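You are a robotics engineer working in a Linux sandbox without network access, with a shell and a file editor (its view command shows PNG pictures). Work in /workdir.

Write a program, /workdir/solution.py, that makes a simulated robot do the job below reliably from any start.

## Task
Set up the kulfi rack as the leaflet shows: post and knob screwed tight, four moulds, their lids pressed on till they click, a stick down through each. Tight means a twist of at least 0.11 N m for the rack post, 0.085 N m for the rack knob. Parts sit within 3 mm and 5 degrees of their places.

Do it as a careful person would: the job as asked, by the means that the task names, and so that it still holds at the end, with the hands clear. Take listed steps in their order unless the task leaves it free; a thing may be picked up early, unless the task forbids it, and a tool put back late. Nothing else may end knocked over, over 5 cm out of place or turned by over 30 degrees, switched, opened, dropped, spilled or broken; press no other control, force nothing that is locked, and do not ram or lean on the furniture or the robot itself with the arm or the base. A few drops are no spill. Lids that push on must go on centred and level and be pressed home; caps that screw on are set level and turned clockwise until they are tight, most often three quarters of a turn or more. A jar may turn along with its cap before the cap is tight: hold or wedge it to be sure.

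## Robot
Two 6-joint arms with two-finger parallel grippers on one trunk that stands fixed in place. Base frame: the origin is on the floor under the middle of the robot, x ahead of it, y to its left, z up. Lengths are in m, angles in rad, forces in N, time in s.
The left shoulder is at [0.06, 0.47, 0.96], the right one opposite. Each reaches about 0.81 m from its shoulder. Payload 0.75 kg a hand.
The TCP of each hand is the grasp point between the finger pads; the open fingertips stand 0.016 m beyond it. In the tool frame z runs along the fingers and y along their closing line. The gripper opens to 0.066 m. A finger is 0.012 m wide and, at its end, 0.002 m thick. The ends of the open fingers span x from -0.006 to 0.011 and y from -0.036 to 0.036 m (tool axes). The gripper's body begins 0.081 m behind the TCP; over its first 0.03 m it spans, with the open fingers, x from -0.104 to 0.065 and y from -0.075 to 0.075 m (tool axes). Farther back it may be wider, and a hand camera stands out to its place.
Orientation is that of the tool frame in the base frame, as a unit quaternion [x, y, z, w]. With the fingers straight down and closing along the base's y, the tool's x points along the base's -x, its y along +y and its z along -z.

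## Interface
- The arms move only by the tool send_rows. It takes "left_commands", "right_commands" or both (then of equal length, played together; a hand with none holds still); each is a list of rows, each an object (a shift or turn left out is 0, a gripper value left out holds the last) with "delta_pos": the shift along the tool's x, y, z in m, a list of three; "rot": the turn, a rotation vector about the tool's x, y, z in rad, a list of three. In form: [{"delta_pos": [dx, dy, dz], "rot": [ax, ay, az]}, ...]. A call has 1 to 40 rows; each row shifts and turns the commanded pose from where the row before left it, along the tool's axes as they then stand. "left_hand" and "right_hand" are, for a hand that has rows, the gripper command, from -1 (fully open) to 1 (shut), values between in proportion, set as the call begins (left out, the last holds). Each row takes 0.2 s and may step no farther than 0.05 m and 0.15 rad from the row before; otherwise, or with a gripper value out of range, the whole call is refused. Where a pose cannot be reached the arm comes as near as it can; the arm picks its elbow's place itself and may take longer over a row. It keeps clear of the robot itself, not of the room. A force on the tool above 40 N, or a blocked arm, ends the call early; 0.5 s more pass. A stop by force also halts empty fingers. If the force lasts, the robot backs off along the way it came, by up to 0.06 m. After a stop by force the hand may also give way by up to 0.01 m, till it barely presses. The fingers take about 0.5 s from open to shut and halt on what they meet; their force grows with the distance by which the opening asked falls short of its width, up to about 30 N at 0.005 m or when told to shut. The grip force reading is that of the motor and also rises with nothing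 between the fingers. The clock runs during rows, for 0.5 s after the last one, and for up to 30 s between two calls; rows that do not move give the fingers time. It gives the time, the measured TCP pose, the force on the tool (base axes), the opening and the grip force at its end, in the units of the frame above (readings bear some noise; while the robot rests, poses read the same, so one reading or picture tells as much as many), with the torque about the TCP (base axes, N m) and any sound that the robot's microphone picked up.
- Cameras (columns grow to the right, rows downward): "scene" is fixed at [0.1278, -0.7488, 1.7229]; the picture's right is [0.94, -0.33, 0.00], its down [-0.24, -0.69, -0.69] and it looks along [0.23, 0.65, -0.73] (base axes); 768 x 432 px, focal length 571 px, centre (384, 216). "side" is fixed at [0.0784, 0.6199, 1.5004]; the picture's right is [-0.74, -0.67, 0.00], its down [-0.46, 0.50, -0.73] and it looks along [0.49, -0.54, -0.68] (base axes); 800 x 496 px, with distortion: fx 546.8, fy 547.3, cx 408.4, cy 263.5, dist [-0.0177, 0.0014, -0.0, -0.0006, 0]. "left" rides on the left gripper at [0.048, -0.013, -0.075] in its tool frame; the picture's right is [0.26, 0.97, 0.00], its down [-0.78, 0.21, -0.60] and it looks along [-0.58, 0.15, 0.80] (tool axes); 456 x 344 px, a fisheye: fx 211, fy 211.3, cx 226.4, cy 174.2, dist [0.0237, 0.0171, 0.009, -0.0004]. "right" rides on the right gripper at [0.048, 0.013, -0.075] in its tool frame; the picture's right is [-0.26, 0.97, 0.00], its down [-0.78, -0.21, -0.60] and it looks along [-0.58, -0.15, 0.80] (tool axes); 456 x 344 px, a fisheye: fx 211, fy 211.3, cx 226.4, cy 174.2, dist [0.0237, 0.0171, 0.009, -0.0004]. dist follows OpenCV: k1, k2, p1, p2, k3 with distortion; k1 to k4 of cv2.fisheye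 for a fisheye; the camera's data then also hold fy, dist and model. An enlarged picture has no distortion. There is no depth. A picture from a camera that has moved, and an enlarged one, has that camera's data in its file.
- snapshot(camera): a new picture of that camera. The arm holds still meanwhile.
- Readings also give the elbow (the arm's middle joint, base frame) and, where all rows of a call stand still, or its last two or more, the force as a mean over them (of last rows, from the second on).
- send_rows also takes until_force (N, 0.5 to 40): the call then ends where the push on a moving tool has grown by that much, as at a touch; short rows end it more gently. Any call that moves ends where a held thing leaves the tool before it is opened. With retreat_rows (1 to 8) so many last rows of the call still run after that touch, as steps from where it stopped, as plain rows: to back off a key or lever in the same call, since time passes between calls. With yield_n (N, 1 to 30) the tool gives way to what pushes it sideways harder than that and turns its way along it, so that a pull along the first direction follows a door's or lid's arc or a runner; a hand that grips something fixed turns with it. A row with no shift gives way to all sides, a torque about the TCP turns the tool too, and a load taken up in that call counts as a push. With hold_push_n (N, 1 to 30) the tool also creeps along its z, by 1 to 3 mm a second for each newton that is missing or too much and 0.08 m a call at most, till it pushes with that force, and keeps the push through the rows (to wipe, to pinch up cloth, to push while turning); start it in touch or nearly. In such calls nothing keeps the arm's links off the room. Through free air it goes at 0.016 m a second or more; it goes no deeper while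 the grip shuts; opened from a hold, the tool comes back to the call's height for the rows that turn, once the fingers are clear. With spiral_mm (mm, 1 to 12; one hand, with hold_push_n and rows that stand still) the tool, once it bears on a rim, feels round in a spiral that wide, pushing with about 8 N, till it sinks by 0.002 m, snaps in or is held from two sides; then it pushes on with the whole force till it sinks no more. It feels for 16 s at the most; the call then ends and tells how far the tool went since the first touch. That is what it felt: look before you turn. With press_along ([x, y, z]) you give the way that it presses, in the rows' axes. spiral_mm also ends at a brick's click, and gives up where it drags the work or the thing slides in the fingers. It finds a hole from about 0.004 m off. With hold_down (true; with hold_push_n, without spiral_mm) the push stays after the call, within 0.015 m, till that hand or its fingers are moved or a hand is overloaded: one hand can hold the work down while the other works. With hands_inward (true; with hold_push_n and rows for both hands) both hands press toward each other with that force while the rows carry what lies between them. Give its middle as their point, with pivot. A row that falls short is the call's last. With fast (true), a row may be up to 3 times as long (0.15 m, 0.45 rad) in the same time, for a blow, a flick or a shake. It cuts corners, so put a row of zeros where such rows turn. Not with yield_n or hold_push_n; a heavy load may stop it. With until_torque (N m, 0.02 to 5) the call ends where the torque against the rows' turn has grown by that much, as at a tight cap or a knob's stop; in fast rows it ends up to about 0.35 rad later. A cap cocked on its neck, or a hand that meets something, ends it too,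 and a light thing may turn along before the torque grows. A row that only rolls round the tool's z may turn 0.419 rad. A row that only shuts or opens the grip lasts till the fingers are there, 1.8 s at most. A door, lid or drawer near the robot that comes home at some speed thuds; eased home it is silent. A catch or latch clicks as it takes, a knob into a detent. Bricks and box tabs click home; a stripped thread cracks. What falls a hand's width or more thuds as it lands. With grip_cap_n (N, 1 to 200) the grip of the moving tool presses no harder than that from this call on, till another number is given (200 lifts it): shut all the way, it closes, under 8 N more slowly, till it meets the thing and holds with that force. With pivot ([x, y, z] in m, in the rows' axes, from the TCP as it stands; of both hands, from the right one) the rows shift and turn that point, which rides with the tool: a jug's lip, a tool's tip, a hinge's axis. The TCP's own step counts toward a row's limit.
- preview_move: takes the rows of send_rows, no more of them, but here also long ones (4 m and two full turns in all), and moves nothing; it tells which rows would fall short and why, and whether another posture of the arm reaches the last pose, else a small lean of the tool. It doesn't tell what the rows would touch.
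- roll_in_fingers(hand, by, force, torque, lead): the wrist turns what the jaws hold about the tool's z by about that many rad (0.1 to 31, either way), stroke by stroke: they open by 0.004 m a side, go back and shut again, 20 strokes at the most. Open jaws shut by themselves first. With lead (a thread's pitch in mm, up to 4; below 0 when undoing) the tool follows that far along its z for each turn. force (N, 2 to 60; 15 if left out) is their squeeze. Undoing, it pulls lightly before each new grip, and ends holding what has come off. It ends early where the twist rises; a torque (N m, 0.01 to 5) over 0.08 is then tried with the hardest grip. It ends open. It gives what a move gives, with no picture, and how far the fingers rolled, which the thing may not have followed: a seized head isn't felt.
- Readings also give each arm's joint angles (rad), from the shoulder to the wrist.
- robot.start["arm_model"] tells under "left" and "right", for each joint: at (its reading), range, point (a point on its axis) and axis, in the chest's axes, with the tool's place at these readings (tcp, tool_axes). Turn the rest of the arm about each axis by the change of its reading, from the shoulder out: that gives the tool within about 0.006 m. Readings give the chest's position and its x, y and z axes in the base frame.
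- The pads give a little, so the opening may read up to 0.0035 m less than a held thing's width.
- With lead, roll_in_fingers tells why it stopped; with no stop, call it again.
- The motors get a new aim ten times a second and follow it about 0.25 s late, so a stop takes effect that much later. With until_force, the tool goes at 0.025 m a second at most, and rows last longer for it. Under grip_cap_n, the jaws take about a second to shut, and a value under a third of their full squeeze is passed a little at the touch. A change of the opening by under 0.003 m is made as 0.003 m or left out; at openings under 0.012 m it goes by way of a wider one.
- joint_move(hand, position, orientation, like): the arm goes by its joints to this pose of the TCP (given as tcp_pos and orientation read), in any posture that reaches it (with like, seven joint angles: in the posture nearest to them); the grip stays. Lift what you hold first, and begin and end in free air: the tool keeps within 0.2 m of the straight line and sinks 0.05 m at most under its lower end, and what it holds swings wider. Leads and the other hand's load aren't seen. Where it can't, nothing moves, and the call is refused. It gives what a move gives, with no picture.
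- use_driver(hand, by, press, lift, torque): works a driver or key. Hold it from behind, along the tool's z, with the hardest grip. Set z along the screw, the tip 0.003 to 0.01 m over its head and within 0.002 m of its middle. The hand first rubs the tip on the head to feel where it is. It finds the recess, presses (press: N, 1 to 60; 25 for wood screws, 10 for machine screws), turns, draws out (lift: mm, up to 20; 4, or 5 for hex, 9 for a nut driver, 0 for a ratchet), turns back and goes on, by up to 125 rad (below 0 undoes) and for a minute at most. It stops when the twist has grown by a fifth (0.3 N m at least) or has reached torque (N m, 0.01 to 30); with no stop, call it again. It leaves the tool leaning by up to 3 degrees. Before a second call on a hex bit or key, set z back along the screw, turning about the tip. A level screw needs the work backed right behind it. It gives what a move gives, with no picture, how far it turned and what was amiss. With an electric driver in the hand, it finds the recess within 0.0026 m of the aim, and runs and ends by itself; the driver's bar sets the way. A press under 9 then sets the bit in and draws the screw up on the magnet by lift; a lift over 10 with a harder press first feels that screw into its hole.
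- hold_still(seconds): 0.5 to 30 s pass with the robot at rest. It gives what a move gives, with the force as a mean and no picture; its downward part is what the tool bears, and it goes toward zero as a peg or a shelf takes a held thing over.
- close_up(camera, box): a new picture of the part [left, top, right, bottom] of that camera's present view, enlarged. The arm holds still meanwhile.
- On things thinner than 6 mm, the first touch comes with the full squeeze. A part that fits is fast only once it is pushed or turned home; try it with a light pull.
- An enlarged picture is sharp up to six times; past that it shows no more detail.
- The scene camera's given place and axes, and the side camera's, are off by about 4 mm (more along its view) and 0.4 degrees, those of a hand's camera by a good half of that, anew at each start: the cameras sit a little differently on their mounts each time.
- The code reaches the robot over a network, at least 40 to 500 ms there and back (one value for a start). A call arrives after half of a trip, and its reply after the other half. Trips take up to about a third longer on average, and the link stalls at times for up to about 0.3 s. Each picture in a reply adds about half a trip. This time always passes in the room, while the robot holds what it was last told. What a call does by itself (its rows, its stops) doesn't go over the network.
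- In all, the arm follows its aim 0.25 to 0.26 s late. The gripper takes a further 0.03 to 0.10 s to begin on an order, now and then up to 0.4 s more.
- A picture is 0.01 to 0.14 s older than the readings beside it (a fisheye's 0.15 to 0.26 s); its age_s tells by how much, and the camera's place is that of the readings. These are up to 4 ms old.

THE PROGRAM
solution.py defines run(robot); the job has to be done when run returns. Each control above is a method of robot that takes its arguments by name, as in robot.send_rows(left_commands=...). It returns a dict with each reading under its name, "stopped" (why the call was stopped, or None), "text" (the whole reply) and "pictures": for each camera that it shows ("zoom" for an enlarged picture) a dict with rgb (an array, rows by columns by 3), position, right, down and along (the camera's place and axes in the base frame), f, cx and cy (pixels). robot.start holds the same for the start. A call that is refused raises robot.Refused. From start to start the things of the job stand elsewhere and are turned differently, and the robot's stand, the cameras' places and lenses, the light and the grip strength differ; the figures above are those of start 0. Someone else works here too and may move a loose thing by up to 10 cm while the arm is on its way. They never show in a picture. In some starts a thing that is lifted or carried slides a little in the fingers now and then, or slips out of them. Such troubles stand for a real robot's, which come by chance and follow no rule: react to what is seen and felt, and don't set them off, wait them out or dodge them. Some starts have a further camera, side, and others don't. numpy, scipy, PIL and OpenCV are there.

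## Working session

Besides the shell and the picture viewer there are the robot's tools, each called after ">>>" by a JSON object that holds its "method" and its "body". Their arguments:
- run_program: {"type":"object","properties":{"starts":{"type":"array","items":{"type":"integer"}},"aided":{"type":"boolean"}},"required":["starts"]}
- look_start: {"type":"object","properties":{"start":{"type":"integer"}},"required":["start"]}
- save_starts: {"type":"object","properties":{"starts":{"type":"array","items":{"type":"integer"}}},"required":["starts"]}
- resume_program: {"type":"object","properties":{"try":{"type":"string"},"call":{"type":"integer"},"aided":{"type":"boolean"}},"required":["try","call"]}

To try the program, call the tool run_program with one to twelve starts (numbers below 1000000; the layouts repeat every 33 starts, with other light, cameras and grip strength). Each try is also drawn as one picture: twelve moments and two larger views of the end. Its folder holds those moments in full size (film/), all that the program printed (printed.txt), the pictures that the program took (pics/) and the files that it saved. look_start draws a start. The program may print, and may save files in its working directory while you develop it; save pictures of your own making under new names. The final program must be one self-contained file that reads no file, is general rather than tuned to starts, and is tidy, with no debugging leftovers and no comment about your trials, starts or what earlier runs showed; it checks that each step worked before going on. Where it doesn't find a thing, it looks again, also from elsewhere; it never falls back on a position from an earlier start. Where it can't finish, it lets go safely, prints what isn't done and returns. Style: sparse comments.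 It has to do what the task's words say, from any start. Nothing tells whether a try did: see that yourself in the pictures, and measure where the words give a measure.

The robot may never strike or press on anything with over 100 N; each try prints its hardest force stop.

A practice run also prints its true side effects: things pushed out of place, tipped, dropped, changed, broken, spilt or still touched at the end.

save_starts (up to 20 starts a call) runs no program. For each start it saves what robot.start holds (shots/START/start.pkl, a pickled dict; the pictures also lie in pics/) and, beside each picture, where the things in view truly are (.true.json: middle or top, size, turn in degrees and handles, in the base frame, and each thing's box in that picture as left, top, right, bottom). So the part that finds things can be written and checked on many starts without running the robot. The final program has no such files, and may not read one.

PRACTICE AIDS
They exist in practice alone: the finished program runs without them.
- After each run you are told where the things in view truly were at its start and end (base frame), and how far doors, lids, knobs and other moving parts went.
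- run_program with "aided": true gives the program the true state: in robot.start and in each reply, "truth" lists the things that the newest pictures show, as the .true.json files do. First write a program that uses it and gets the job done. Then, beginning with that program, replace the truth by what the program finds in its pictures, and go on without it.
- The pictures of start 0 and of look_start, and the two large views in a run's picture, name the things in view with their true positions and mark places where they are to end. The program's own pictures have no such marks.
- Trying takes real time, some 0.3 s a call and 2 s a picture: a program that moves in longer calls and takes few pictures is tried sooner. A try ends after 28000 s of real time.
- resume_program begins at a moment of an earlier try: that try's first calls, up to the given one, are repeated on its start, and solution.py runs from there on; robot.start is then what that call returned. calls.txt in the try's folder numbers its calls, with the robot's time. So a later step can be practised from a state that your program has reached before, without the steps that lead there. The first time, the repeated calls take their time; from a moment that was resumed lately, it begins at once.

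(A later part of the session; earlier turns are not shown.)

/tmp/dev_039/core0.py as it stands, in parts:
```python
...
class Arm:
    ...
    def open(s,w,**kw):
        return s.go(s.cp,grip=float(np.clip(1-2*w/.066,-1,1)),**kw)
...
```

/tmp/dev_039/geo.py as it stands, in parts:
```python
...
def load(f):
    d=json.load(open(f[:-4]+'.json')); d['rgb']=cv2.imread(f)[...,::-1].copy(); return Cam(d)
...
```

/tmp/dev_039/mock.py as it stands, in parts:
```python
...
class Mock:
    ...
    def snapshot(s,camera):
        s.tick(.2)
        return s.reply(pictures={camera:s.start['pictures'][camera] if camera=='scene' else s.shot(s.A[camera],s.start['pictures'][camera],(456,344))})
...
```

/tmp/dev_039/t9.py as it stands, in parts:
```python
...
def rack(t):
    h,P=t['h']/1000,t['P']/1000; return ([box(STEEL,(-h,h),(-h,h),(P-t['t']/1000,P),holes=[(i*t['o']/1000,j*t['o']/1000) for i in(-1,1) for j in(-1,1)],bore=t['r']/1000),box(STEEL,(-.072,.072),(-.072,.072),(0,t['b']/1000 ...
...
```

View /workdir/runs/039_start1229/film.png

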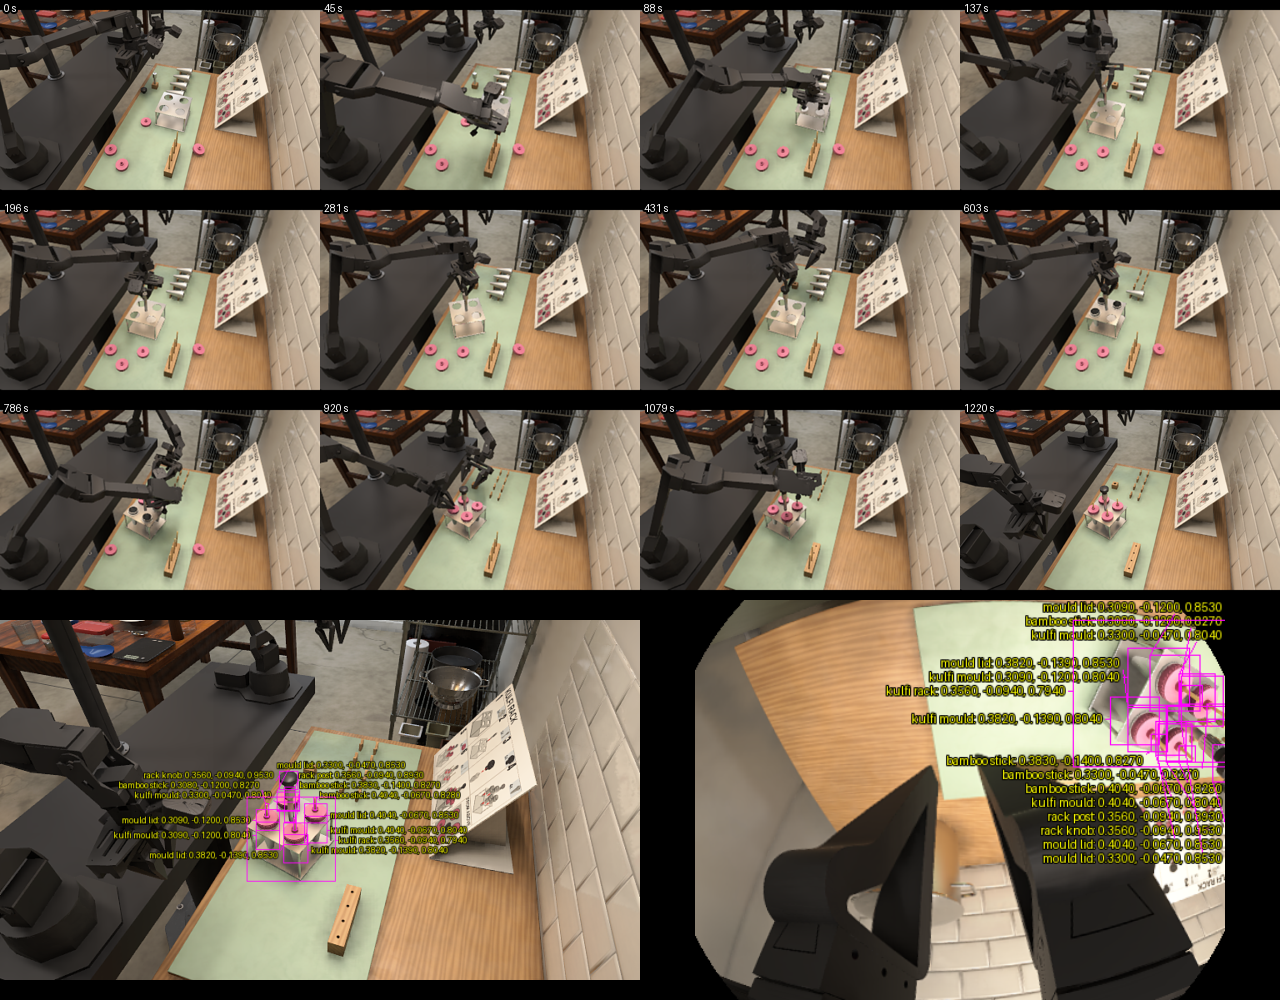

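```bash
cd /workdir; cat > /tmp/tol.py <<'E'
import numpy as np
# start: rack(x,y,yaw), post, moulds, lids, sticks (mm)
D={1211:((364,-92,-15),(364,-92),[(338,-45),(412,-65),(318,-119),(391,-138)],[(412,-65),(318,-119),(338,-45),(391,-138)],[(390,-138),(318,-118),(337,-46),(412,-65)]),
1214:((380,-94,73),(380,-94),[(354,-46),(406,-141),(428,-67),(332,-118)],[(428,-67),(354,-46),(406,-141),(332,-118)],[(331,-118),(405,-141),(353,-46),(428,-67)]),
1216:((358,-102,72),(358,-102),[(333,-53),(407,-80),(383,-150),(311,-127)],[(383,-150),(311,-127),(333,-53),(407,-80)],[(311,-125),(407,-81),(383,-150),(333,-53)]),
1218:((354,-104,73),(354,-104),[(328,-56),(402,-79),(380,-152),(307,-131)],[(380,-152),(402,-79),(328,-56),(307,-131)],[(307,-132),(329,-56),(379,-153),(401,-79)]),
1220:((358,-90,74),(358,-90),[(333,-44),(405,-65),(383,-136),(312,-116)],[(383,-136),(333,-44),(405,-65),(312,-116)],[(404,-66),(333,-43),(383,-137),(312,-116)]),
1222:((356,-110,-17),(356,-110),[(330,-63),(402,-83),(380,-156),(310,-135)],[(380,-156),(330,-63),(310,-135),(402,-83)],[(380,-157),(402,-84),(329,-62),(309,-135)]),
1224:((362,-100,74),(362,-100),[(337,-53),(389,-147),(411,-74),(317,-125)],[(411,-74),(337,-53),(317,-125),(389,-147)],[(316,-125),(337,-52),(389,-147),(411,-74)]),
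1226:((357,-83,77),(357,-83),[(329,-37),(405,-54),(385,-130),(313,-110)],[(329,-37),(313,-110),(405,-54),(385,-130)],[(328,-36),(405,-55),(384,-130),(313,-110)]),
1227:((359,-86,61),(359,-86),[(344,-32),(412,-70),(375,-138),(307,-100)],[(375,-138),(307,-100),(412,-70),(344,-32)],[(344,-33),(413,-70),(375,-137),(306,-100)]),
1228:((358,-105,-17),(358,-105),[(332,-57),(382,-152),(309,-131),(404,-79)],[(404,-79),(332,-57),(309,-131),(382,-152)],[(405,-78),(309,-131),(332,-57),(382,-152)]),
1229:((356,-94,-15),(356,-94),[(330,-47),(382,-139),(309,-120),(404,-67)],[(382,-139),(309,-120),(404,-67),(330,-47)],[(330,-47),(404,-67),(383,-140),(308,-120)]),
1230:((410,-150,123),(410,-150),[(401,-202),(359,-139),(421,-96),(464,-161)],[(421,-96),(359,-139),(464,-161),(401,-202)],[(402,-201),(463,-161),(421,-96),(359,-139)])}
A=[]
for s,(r,p,M,L,S) in D.items():
    a=np.radians(r[2]+45+90*np.arange(4)); H=np.array(r[:2])+38*2**.5*np.c_[np.cos(a),np.sin(a)]
    near=lambda P,Q: np.linalg.norm(np.array(P,float)[:,None]-np.array(Q,float),axis=2).min(1)
    A+=list(near(M,H)); print(s,'mould-hole',near(M,H).round(1),'lid-mould',near(L,M).max().round(1),'stick-lid',near(S,L).max().round(1),'stick-hole',near(S,H).max().round(1))
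print(np.percentile(A,[50,90,100]).round(1))
E
python3 /tmp/tol.py; python3 -c "
import json;d=json.load(open('/workdir/shots/0/pics/000_scene.true.json'));print([k for k in d]);print([t for t in d['things'] if 'rack' in t['name'] or 'mould' in t['name']][:3])"
```

```text
1211 mould-hole [1.  1.5 0.6 0.6] lid-mould 0.0 stick-lid 1.4 stick-hole 1.5
1214 mould-hole [0.9 0.9 1.9 1.3] lid-mould 0.0 stick-lid 1.0 stick-hole 2.0
1216 mould-hole [1.3 2.6 0.6 1.1] lid-mould 0.0 stick-lid 2.0 stick-hole 3.6
1218 mould-hole [0.9 0.6 0.9 1.8] lid-mould 0.0 stick-lid 1.4 stick-hole 2.8
1220 mould-hole [1.5 1.1 1.5 1. ] lid-mould 0.0 stick-lid 1.4 stick-hole 2.3
1222 mould-hole [0.9 2.3 1.9 1.5] lid-mould 0.0 stick-lid 1.4 stick-hole 1.9
1224 mould-hole [1.1 0.9 2.  2.3] lid-mould 0.0 stick-lid 1.0 stick-hole 2.0
1226 mould-hole [0.6 2.5 1.5 2.2] lid-mould 0.0 stick-lid 1.4 stick-hole 2.5
1227 mould-hole [2.3 1.8 1.2 0.9] lid-mould 0.0 stick-lid 1.0 stick-hole 2.6
1228 mould-hole [0.9 1.3 1.7 1.6] lid-mould 0.0 stick-lid 1.4 stick-hole 1.8
1229 mould-hole [1.  1.8 1.  1.5] lid-mould 0.0 stick-lid 1.4 stick-hole 1.7
1230 mould-hole [2.2 1.6 1.4 1.4] lid-mould 0.0 stick-lid 1.4 stick-hole 3.5
[1.4 2.3 2.6]
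['time_s', 'things']
[{'name': 'kulfi mould', 'centre': [0.486, 0.13, 0.775], 'size': [0.052, 0.052, 0.097], 'yaw': -90.0, 'tilt': 90, 'foot_top_z': [0.749, 0.801], 'box': [381, 187, 424, 210]}, {'name': 'kulfi mould', 'centre': [0.486, 0.205, 0.775], 'size': [0.052, 0.052, 0.097], 'yaw': -90.0, 'tilt': 90, 'foot_top_z': [0.749, 0.801], 'box': [370, 167, 412, 189]}, {'name': 'kulfi mould', 'centre': [0.486, 0.28, 0.775], 'size': [0.052, 0.052, 0.097], 'yaw': -90.0, 'tilt': 90, 'foot_top_z': [0.749, 0.801], 'box': [361, 149, 401, 169]}]
```

View /workdir/start0/pics/000_scene.png

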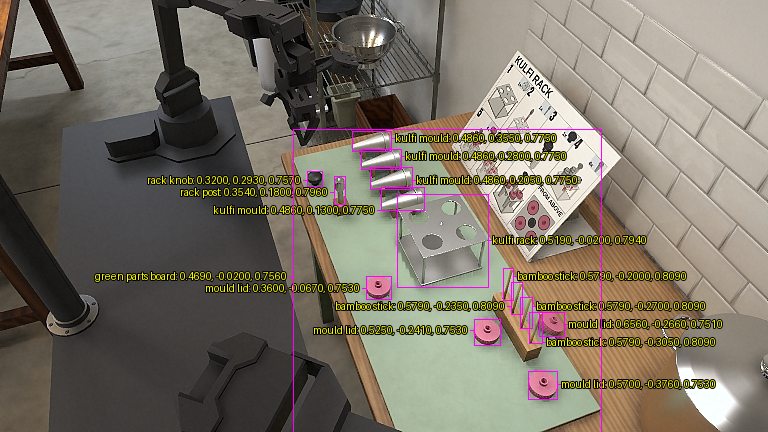

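```bash
cd /workdir; cmp solution.py /tmp/solution_039.py && echo same-as-tested; wc -l solution.py; python3 dev/lint.py; echo ---; cat /tmp/tol.py; echo ---; python3 /tmp/tol.py; ls
```

```text
same-as-tested
2082 solution.py
unused ['Y', '_', '__matmul__']
undefined []
edges 156 {'eye'}
long []
n>120 0
---
import numpy as np
# start: rack(x,y,yaw), post, moulds, lids, sticks (mm)
D={1211:((364,-92,-15),(364,-92),[(338,-45),(412,-65),(318,-119),(391,-138)],[(412,-65),(318,-119),(338,-45),(391,-138)],[(390,-138),(318,-118),(337,-46),(412,-65)]),
1214:((380,-94,73),(380,-94),[(354,-46),(406,-141),(428,-67),(332,-118)],[(428,-67),(354,-46),(406,-141),(332,-118)],[(331,-118),(405,-141),(353,-46),(428,-67)]),
1216:((358,-102,72),(358,-102),[(333,-53),(407,-80),(383,-150),(311,-127)],[(383,-150),(311,-127),(333,-53),(407,-80)],[(311,-125),(407,-81),(383,-150),(333,-53)]),
1218:((354,-104,73),(354,-104),[(328,-56),(402,-79),(380,-152),(307,-131)],[(380,-152),(402,-79),(328,-56),(307,-131)],[(307,-132),(329,-56),(379,-153),(401,-79)]),
1220:((358,-90,74),(358,-90),[(333,-44),(405,-65),(383,-136),(312,-116)],[(383,-136),(333,-44),(405,-65),(312,-116)],[(404,-66),(333,-43),(383,-137),(312,-116)]),
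1222:((356,-110,-17),(356,-110),[(330,-63),(402,-83),(380,-156),(310,-135)],[(380,-156),(330,-63),(310,-135),(402,-83)],[(380,-157),(402,-84),(329,-62),(309,-135)]),
1224:((362,-100,74),(362,-100),[(337,-53),(389,-147),(411,-74),(317,-125)],[(411,-74),(337,-53),(317,-125),(389,-147)],[(316,-125),(337,-52),(389,-147),(411,-74)]),
1226:((357,-83,77),(357,-83),[(329,-37),(405,-54),(385,-130),(313,-110)],[(329,-37),(313,-110),(405,-54),(385,-130)],[(328,-36),(405,-55),(384,-130),(313,-110)]),
1227:((359,-86,61),(359,-86),[(344,-32),(412,-70),(375,-138),(307,-100)],[(375,-138),(307,-100),(412,-70),(344,-32)],[(344,-33),(413,-70),(375,-137),(306,-100)]),
1228:((358,-105,-17),(358,-105),[(332,-57),(382,-152),(309,-131),(404,-79)],[(404,-79),(332,-57),(309,-131),(382,-152)],[(405,-78),(309,-131),(332,-57),(382,-152)]),
1229:((356,-94,-15),(356,-94),[(330,-47),(382,-139),(309,-120),(404,-67)],[(382,-139),(309,-120),(404,-67),(330,-47)],[(330,-47),(404,-67),(383,-140),(308,-120)]),
1230:((410,-150,123),(410,-150),[(401,-202),(359,-139),(421,-96),(464,-161)],[(421,-96),(359,-139),(464,-161),(401,-202)],[(402,-201),(463,-161),(421,-96),(359,-139)])}
A=[]
for s,(r,p,M,L,S) in D.items():
    a=np.radians(r[2]+45+90*np.arange(4)); H=np.array(r[:2])+38*2**.5*np.c_[np.cos(a),np.sin(a)]
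    near=lambda P,Q: np.linalg.norm(np.array(P,float)[:,None]-np.array(Q,float),axis=2).min(1)
    A+=list(near(M,H)); print(s,'mould-hole',near(M,H).round(1),'lid-mould',near(L,M).max().round(1),'stick-lid',near(S,L).max().round(1),'stick-hole',near(S,H).max().round(1))
print(np.percentile(A,[50,90,100]).round(1))
---
1211 mould-hole [1.  1.5 0.6 0.6] lid-mould 0.0 stick-lid 1.4 stick-hole 1.5
1214 mould-hole [0.9 0.9 1.9 1.3] lid-mould 0.0 stick-lid 1.0 stick-hole 2.0
1216 mould-hole [1.3 2.6 0.6 1.1] lid-mould 0.0 stick-lid 2.0 stick-hole 3.6
1218 mould-hole [0.9 0.6 0.9 1.8] lid-mould 0.0 stick-lid 1.4 stick-hole 2.8
1220 mould-hole [1.5 1.1 1.5 1. ] lid-mould 0.0 stick-lid 1.4 stick-hole 2.3
1222 mould-hole [0.9 2.3 1.9 1.5] lid-mould 0.0 stick-lid 1.4 stick-hole 1.9
1224 mould-hole [1.1 0.9 2.  2.3] lid-mould 0.0 stick-lid 1.0 stick-hole 2.0
1226 mould-hole [0.6 2.5 1.5 2.2] lid-mould 0.0 stick-lid 1.4 stick-hole 2.5
1227 mould-hole [2.3 1.8 1.2 0.9] lid-mould 0.0 stick-lid 1.0 stick-hole 2.6
1228 mould-hole [0.9 1.3 1.7 1.6] lid-mould 0.0 stick-lid 1.4 stick-hole 1.8
1229 mould-hole [1.  1.8 1.  1.5] lid-mould 0.0 stick-lid 1.4 stick-hole 1.7
1230 mould-hole [2.2 1.6 1.4 1.4] lid-mould 0.0 stick-lid 1.4 stick-hole 3.5
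[1.4 2.3 2.6]
__pycache__
dev
out
pics
runs
shots
solution.py
start0
```

```bash
cd /workdir; ls runs | tail -5; ls shots | head -3; f=$(ls shots/*/pics/*scene*.true.json | head -1); echo $f; head -c 2500 $f
```

```text
039_start1226
039_start1227
039_start1228
039_start1229
039_start1230
0
1
10
shots/0/pics/000_scene.true.json
{"time_s": 0.0, "things": [{"name": "kulfi mould", "centre": [0.486, 0.13, 0.775], "size": [0.052, 0.052, 0.097], "yaw": -90.0, "tilt": 90, "foot_top_z": [0.749, 0.801], "box": [381, 187, 424, 210]}, {"name": "bamboo stick", "centre": [0.579, -0.2, 0.809], "size": [0.005, 0.005, 0.135], "yaw": -90.0, "tilt": 0, "foot_top_z": [0.742, 0.877], "box": [503, 268, 513, 300]}, {"name": "kulfi mould", "centre": [0.486, 0.205, 0.775], "size": [0.052, 0.052, 0.097], "yaw": -90.0, "tilt": 90, "foot_top_z": [0.749, 0.801], "box": [370, 167, 412, 189]}, {"name": "bamboo stick", "centre": [0.579, -0.235, 0.809], "size": [0.005, 0.005, 0.135], "yaw": -90.0, "tilt": 0, "foot_top_z": [0.742, 0.877], "box": [511, 282, 522, 314]}, {"name": "kulfi mould", "centre": [0.486, 0.28, 0.775], "size": [0.052, 0.052, 0.097], "yaw": -90.0, "tilt": 90, "foot_top_z": [0.749, 0.801], "box": [361, 149, 401, 169]}, {"name": "bamboo stick", "centre": [0.579, -0.27, 0.809], "size": [0.005, 0.005, 0.135], "yaw": -90.0, "tilt": 0, "foot_top_z": [0.742, 0.877], "box": [520, 297, 532, 328]}, {"name": "kulfi mould", "centre": [0.486, 0.355, 0.775], "size": [0.052, 0.052, 0.097], "yaw": -90.0, "tilt": 90, "foot_top_z": [0.749, 0.801], "box": [352, 131, 391, 151]}, {"name": "bamboo stick", "centre": [0.579, -0.305, 0.809], "size": [0.005, 0.005, 0.135], "yaw": -90.0, "tilt": 0, "foot_top_z": [0.742, 0.877], "box": [529, 312, 542, 343]}, {"name": "rack post", "centre": [0.354, 0.18, 0.796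], "size": [0.022, 0.022, 0.109], "yaw": -90.0, "tilt": 0, "foot_top_z": [0.742, 0.851], "box": [334, 176, 345, 204]}, {"name": "rack knob", "centre": [0.32, 0.293, 0.757], "size": [0.036, 0.036, 0.03], "yaw": 126.0, "tilt": 0, "foot_top_z": [0.742, 0.772], "box": [307, 171, 322, 186]}, {"name": "mould lid", "centre": [0.36, -0.067, 0.753], "size": [0.05, 0.05, 0.022], "yaw": -95.0, "tilt": 0, "foot_top_z": [0.742, 0.764], "box": [366, 276, 391, 299]}, {"name": "mould lid", "centre": [0.525, -0.241, 0.753], "size": [0.05, 0.05, 0.022], "yaw": 152.0, "tilt": 0, "foot_top_z": [0.742, 0.764], "box": [474, 319, 500, 345]}, {"name": "mould lid", "centre": [0.57, -0.376, 0.753], "size": [0.05, 0.05, 0.022], "yaw": -75.0, "tilt": 0, "foot_top_z": [0.742, 0.764], "box": [528, 371, 557, 399]}, {"name": "mould lid", "centre": [0.656, -0.266, 0.751], "size": [0.05, 0.05, 0.022], "yaw": -172.0, "tilt": 26, "foot_top_z": [0.729, 0.773], "box": [539, 312, 564, 336]}, {"name": "kulfi rack", "centre": [0.519, -0.02, 0.794], "size":
```

```bash
cd /workdir; ls -d runs/039* ; d=$(ls -d runs/039*1216* 2>/dev/null | head -1); echo $d; ls $d; tail -5 $d/calls.txt; tail -30 $d/printed.txt
```

```text
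runs/039_start1211
runs/039_start1214
runs/039_start1216
runs/039_start1218
runs/039_start1220
runs/039_start1222
runs/039_start1224
runs/039_start1226
runs/039_start1227
runs/039_start1228
runs/039_start1229
runs/039_start1230
runs/039_start1216
calls.txt
film
film.png
pics
printed.txt
solution.py
616 1064.9 s send_rows
617 1067.1 s send_rows
618 1067.2 s close_up
619 1072.7 s send_rows
620 1076.3 s send_rows
post: the fingers missed the post
post: tight at 0.24 N m
knob: tight at 0.42 N m
The kulfi rack is set up.
```

```bash
cd /workdir; ls runs | sed 's/_start.*//' | uniq -c | tr '\n' ';'; echo; find runs -name '*.true.json' | sed 's#/pics.*##' | sort | uniq -c | tail -30; ls runs/039_start1216/film runs/039_start1216/pics | head -40; ls runs/039_start1216/pics | tail -8
```

```text
      1 003;      1 004;      1 005;      3 006;      1 007;      1 008;      1 009;      1 010;      1 011;      1 012;      1 013;      1 014;      1 015;      1 016;      1 017;      1 018;      1 019;      4 020;     12 021;      1 022;     12 023;      1 024;     12 025;      1 026;     12 027;      4 028;     12 029;     12 030;     12 031;      1 032;      1 033;      1 034;      1 035;      8 036;     12 037;     12 038;     12 039;
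runs/039_start1216/film:
00_0s.png
01_52s.png
02_96s.png
03_127s.png
04_186s.png
05_260s.png
06_365s.png
07_507s.png
08_698s.png
09_817s.png
10_960s.png
11_1076s.png

runs/039_start1216/pics:
000_left.json
000_left.png
000_right.json
000_right.png
000_scene.json
000_scene.png
000_side.json
000_side.png
003_right.json
003_right.png
004_right.json
004_right.png
005_right.json
005_right.png
006_left.json
006_left.png
007_left.json
007_left.png
008_left.json
008_left.png
009_right.json
009_right.png
010_left.json
010_left.png
013_right.json
662_zoom.json
662_zoom.png
666_right.json
666_right.png
667_zoom.json
667_zoom.png
671_zoom.json
671_zoom.png
```

View /workdir/runs/039_start1216/film.png

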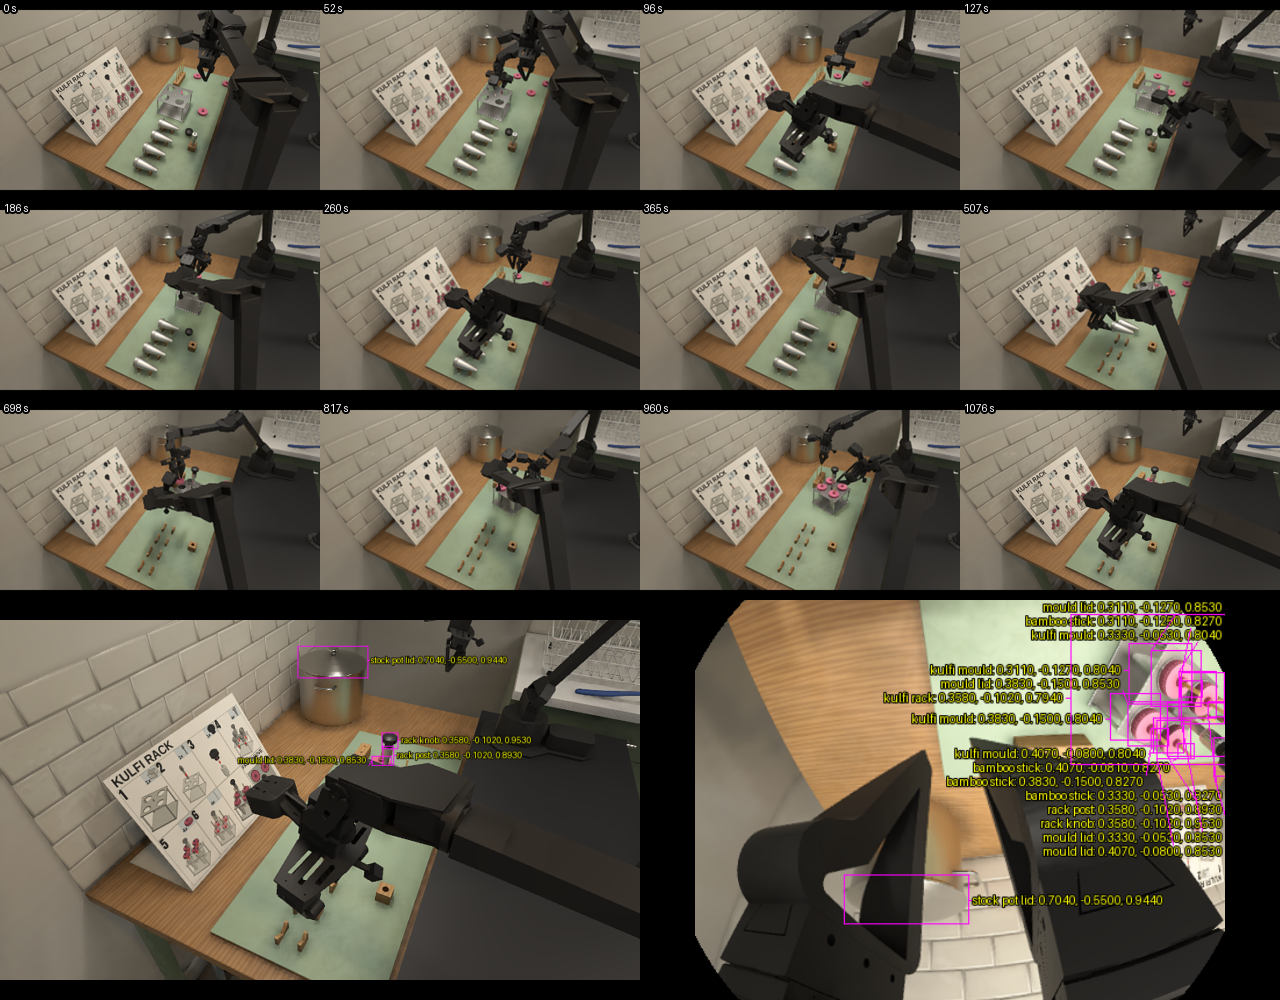

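```bash
cd /workdir
cp /tmp/solution_039.py dev/solution_039.py
tail -2 runs/039_start1230/calls.txt
cat > solution.py <<'E'
def run(robot):
    seen = {}
    for cam in ("scene", "left", "right"):
        for t in robot.snapshot(camera=cam).get("truth", []):
            seen[(t["name"], tuple(t["centre"]))] = t
    for (n, c), t in sorted(seen.items()):
        if "pot" not in n:
            print(n, c, "yaw", t.get("yaw"), "tilt", t.get("tilt"), t.get("foot_top_z"))
E
```

```text
723 1453.7 s send_rows
724 1459.7 s send_rows
```

>>> {"method": "resume_program", "body": {"try": "039_start1216", "call": 620, "aided": true}}

```text
start 1216: the program ran to its end; ended at 1077 s after 3 calls; force stops 0; side effects: none; picture: runs/040_start1216/film.png
truly, at the start (base frame, m): kulfi mould middle [0.386, 0.13, 0.775], turned -90.0 degrees; bamboo stick middle [0.479, -0.2, 0.809], turned -90.0 degrees; kulfi mould middle [0.386, 0.205, 0.775], turned -90.0 degrees; bamboo stick middle [0.479, -0.235, 0.809], turned -90.0 degrees; kulfi mould middle [0.386, 0.28, 0.775], turned -90.0 degrees; bamboo stick middle [0.479, -0.27, 0.809], turned -90.0 degrees; kulfi mould middle [0.386, 0.355, 0.775], turned -90.0 degrees; bamboo stick middle [0.479, -0.305, 0.809], turned -90.0 degrees; rack post middle [0.254, 0.18, 0.796], turned -90.0 degrees; rack knob middle [0.293, 0.112, 0.757], turned -105.0 degrees; mould lid middle [0.273, -0.056, 0.753], turned -164.0 degrees; mould lid middle [0.207, -0.358, 0.753], turned 158.0 degrees; mould lid middle [0.393, -0.361, 0.753], turned -81.0 degrees; mould lid middle [0.444, -0.148, 0.753], turned 119.0 degrees; kulfi rack middle [0.419, -0.02, 0.794], turned -90.0 degrees; green parts board middle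 [0.369, -0.02, 0.756], turned -90.0 degrees
truly, at the end (base frame, m): kulfi mould middle [0.333, -0.053, 0.804], turned 177.0 degrees; bamboo stick middle [0.311, -0.125, 0.827], turned -62.0 degrees; kulfi mould middle [0.407, -0.08, 0.804], turned 87.0 degrees; bamboo stick middle [0.407, -0.081, 0.827], turned -45.0 degrees; kulfi mould middle [0.383, -0.15, 0.804], turned 47.0 degrees; bamboo stick middle [0.383, -0.15, 0.827], turned 13.0 degrees; kulfi mould middle [0.311, -0.127, 0.804], turned 26.0 degrees; bamboo stick middle [0.333, -0.053, 0.827], turned 179.0 degrees; rack post middle [0.358, -0.102, 0.893], turned -18.0 degrees; rack knob middle [0.358, -0.102, 0.953], turned 102.0 degrees; mould lid middle [0.383, -0.15, 0.853], turned -131.0 degrees; mould lid middle [0.311, -0.127, 0.853], turned 4.0 degrees; mould lid middle [0.333, -0.053, 0.853], turned -52.0 degrees; mould lid middle [0.407, -0.08, 0.853], turned -150.0 degrees; kulfi rack middle [0.358, -0.102, 0.794], turned 72.0 degrees; stock pot lid middle [0.704, -0.55, 0.944], turned -78.0 degrees
bamboo stick (0.311, -0.125, 0.827) yaw -62.0 tilt 3 [0.76, 0.895]
bamboo stick (0.333, -0.053, 0.827) yaw 179.0 tilt 0 [0.76, 0.895]
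bamboo stick (0.383, -0.15, 0.827) yaw 13.0 tilt 0 [0.76, 0.895]
bamboo stick (0.407, -0.081, 0.827) yaw -45.0 tilt 3 [0.76, 0.895]
kulfi mould (0.311, -0.127, 0.804) yaw 26.0 tilt 0 [0.756, 0.853]
kulfi mould (0.333, -0.053, 0.804) yaw 177.0 tilt 0 [0.756, 0.853]
kulfi mould (0.383, -0.15, 0.804) yaw 47.0 tilt 0 [0.756, 0.853]
kulfi mould (0.407, -0.08, 0.804) yaw 87.0 tilt 0 [0.756, 0.853]
kulfi rack (0.358, -0.102, 0.794) yaw 72.0 tilt 0 [0.742, 0.847]
mould lid (0.311, -0.127, 0.853) yaw 4.0 tilt 0 [0.842, 0.864]
mould lid (0.333, -0.053, 0.853) yaw -52.0 tilt 0 [0.842, 0.864]
mould lid (0.383, -0.15, 0.853) yaw -131.0 tilt 0 [0.842, 0.864]
mould lid (0.407, -0.08, 0.853) yaw -150.0 tilt 0 [0.842, 0.864]
rack knob (0.358, -0.102, 0.953) yaw 102.0 tilt 0 [0.938, 0.968]
rack post (0.358, -0.102, 0.893) yaw -18.0 tilt 0 [0.838, 0.947]
```

>>> {"method": "resume_program", "body": {"try": "039_start1230", "call": 724, "aided": true}}

```text
start 1230: the program ran to its end; ended at 1462 s after 3 calls; force stops 0; side effects: none; picture: runs/041_start1230/film.png
truly, at the start (base frame, m): kulfi mould middle [0.536, -0.02, 0.775], turned -90.0 degrees; bamboo stick middle [0.629, -0.35, 0.809], turned -90.0 degrees; kulfi mould middle [0.536, 0.055, 0.775], turned -90.0 degrees; bamboo stick middle [0.629, -0.385, 0.809], turned -90.0 degrees; kulfi mould middle [0.536, 0.13, 0.775], turned -90.0 degrees; bamboo stick middle [0.629, -0.42, 0.809], turned -90.0 degrees; kulfi mould middle [0.536, 0.205, 0.775], turned -90.0 degrees; bamboo stick middle [0.629, -0.455, 0.809], turned -90.0 degrees; rack post middle [0.404, 0.03, 0.796], turned -90.0 degrees; rack knob middle [0.373, 0.112, 0.757], turned 137.0 degrees; mould lid middle [0.598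, -0.552, 0.753], turned -33.0 degrees; mould lid middle [0.397, -0.229, 0.753], turned -131.0 degrees; mould lid middle [0.393, -0.04, 0.753], turned 140.0 degrees; mould lid middle [0.71, -0.453, 0.749], turned 80.0 degrees; dish brush middle [-0.05, -0.848, 0.93], turned 180.0 degrees; green parts board middle [0.519, -0.17, 0.756], turned -90.0 degrees
truly, at the end (base frame, m): kulfi mould middle [0.401, -0.202, 0.804], turned -41.0 degrees; bamboo stick middle [0.402, -0.201, 0.827], turned 61.0 degrees; kulfi mould middle [0.359, -0.139, 0.804], turned -71.0 degrees; bamboo stick middle [0.463, -0.161, 0.828], turned -44.0 degrees; kulfi mould middle [0.421, -0.096, 0.804], turned -141.0 degrees; bamboo stick middle [0.421, -0.096, 0.827], turned -177.0 degrees; kulfi mould middle [0.464, -0.161, 0.804], turned 123.0 degrees; bamboo stick middle [0.359, -0.139, 0.827], turned 170.0 degrees; rack post middle [0.41, -0.15, 0.893], turned 139.0 degrees; rack knob middle [0.41, -0.15, 0.953], turned -9.0 degrees; mould lid middle [0.421, -0.096, 0.853], turned -104.0 degrees; mould lid middle [0.359, -0.139, 0.853], turned 160.0 degrees; mould lid middle [0.464, -0.161, 0.853], turned 145.0 degrees; mould lid middle [0.401, -0.202, 0.853], turned -177.0 degrees; kulfi rack middle [0.41, -0.15, 0.794], turned 123.0 degrees; green parts board middle [0.519, -0.17, 0.756], turned -90.0 degrees
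bamboo stick (0.359, -0.139, 0.827) yaw 170.0 tilt 0 [0.76, 0.895]
bamboo stick (0.402, -0.201, 0.827) yaw 61.0 tilt 3 [0.76, 0.895]
bamboo stick (0.421, -0.096, 0.827) yaw -177.0 tilt 2 [0.76, 0.895]
bamboo stick (0.463, -0.161, 0.828) yaw -44.0 tilt 1 [0.76, 0.895]
green parts board (0.519, -0.17, 0.756) yaw -90.0 tilt 0 [0.73, 0.782]
kulfi mould (0.359, -0.139, 0.804) yaw -71.0 tilt 0 [0.756, 0.853]
kulfi mould (0.401, -0.202, 0.804) yaw -41.0 tilt 0 [0.756, 0.853]
kulfi mould (0.421, -0.096, 0.804) yaw -141.0 tilt 0 [0.756, 0.853]
kulfi mould (0.464, -0.161, 0.804) yaw 123.0 tilt 0 [0.756, 0.853]
kulfi rack (0.41, -0.15, 0.794) yaw 123.0 tilt 0 [0.742, 0.847]
mould lid (0.359, -0.139, 0.853) yaw 160.0 tilt 0 [0.842, 0.864]
mould lid (0.401, -0.202, 0.853) yaw -177.0 tilt 0 [0.842, 0.864]
mould lid (0.421, -0.096, 0.853) yaw -104.0 tilt 0 [0.842, 0.864]
mould lid (0.464, -0.161, 0.853) yaw 145.0 tilt 0 [0.842, 0.864]
rack knob (0.41, -0.15, 0.953) yaw -9.0 tilt 0 [0.938, 0.968]
rack post (0.41, -0.15, 0.893) yaw 139.0 tilt 0 [0.838, 0.947]
```

```bash
cd /workdir; cp /tmp/solution_039.py solution.py; cmp solution.py runs/039_start1216/solution.py && echo "identical to the file tested in run 039"; python3 -c "import ast;ast.parse(open('solution.py').read());print('parses')"; wc -l solution.py
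```

```text
identical to the file tested in run 039
parses
2082 solution.py
```

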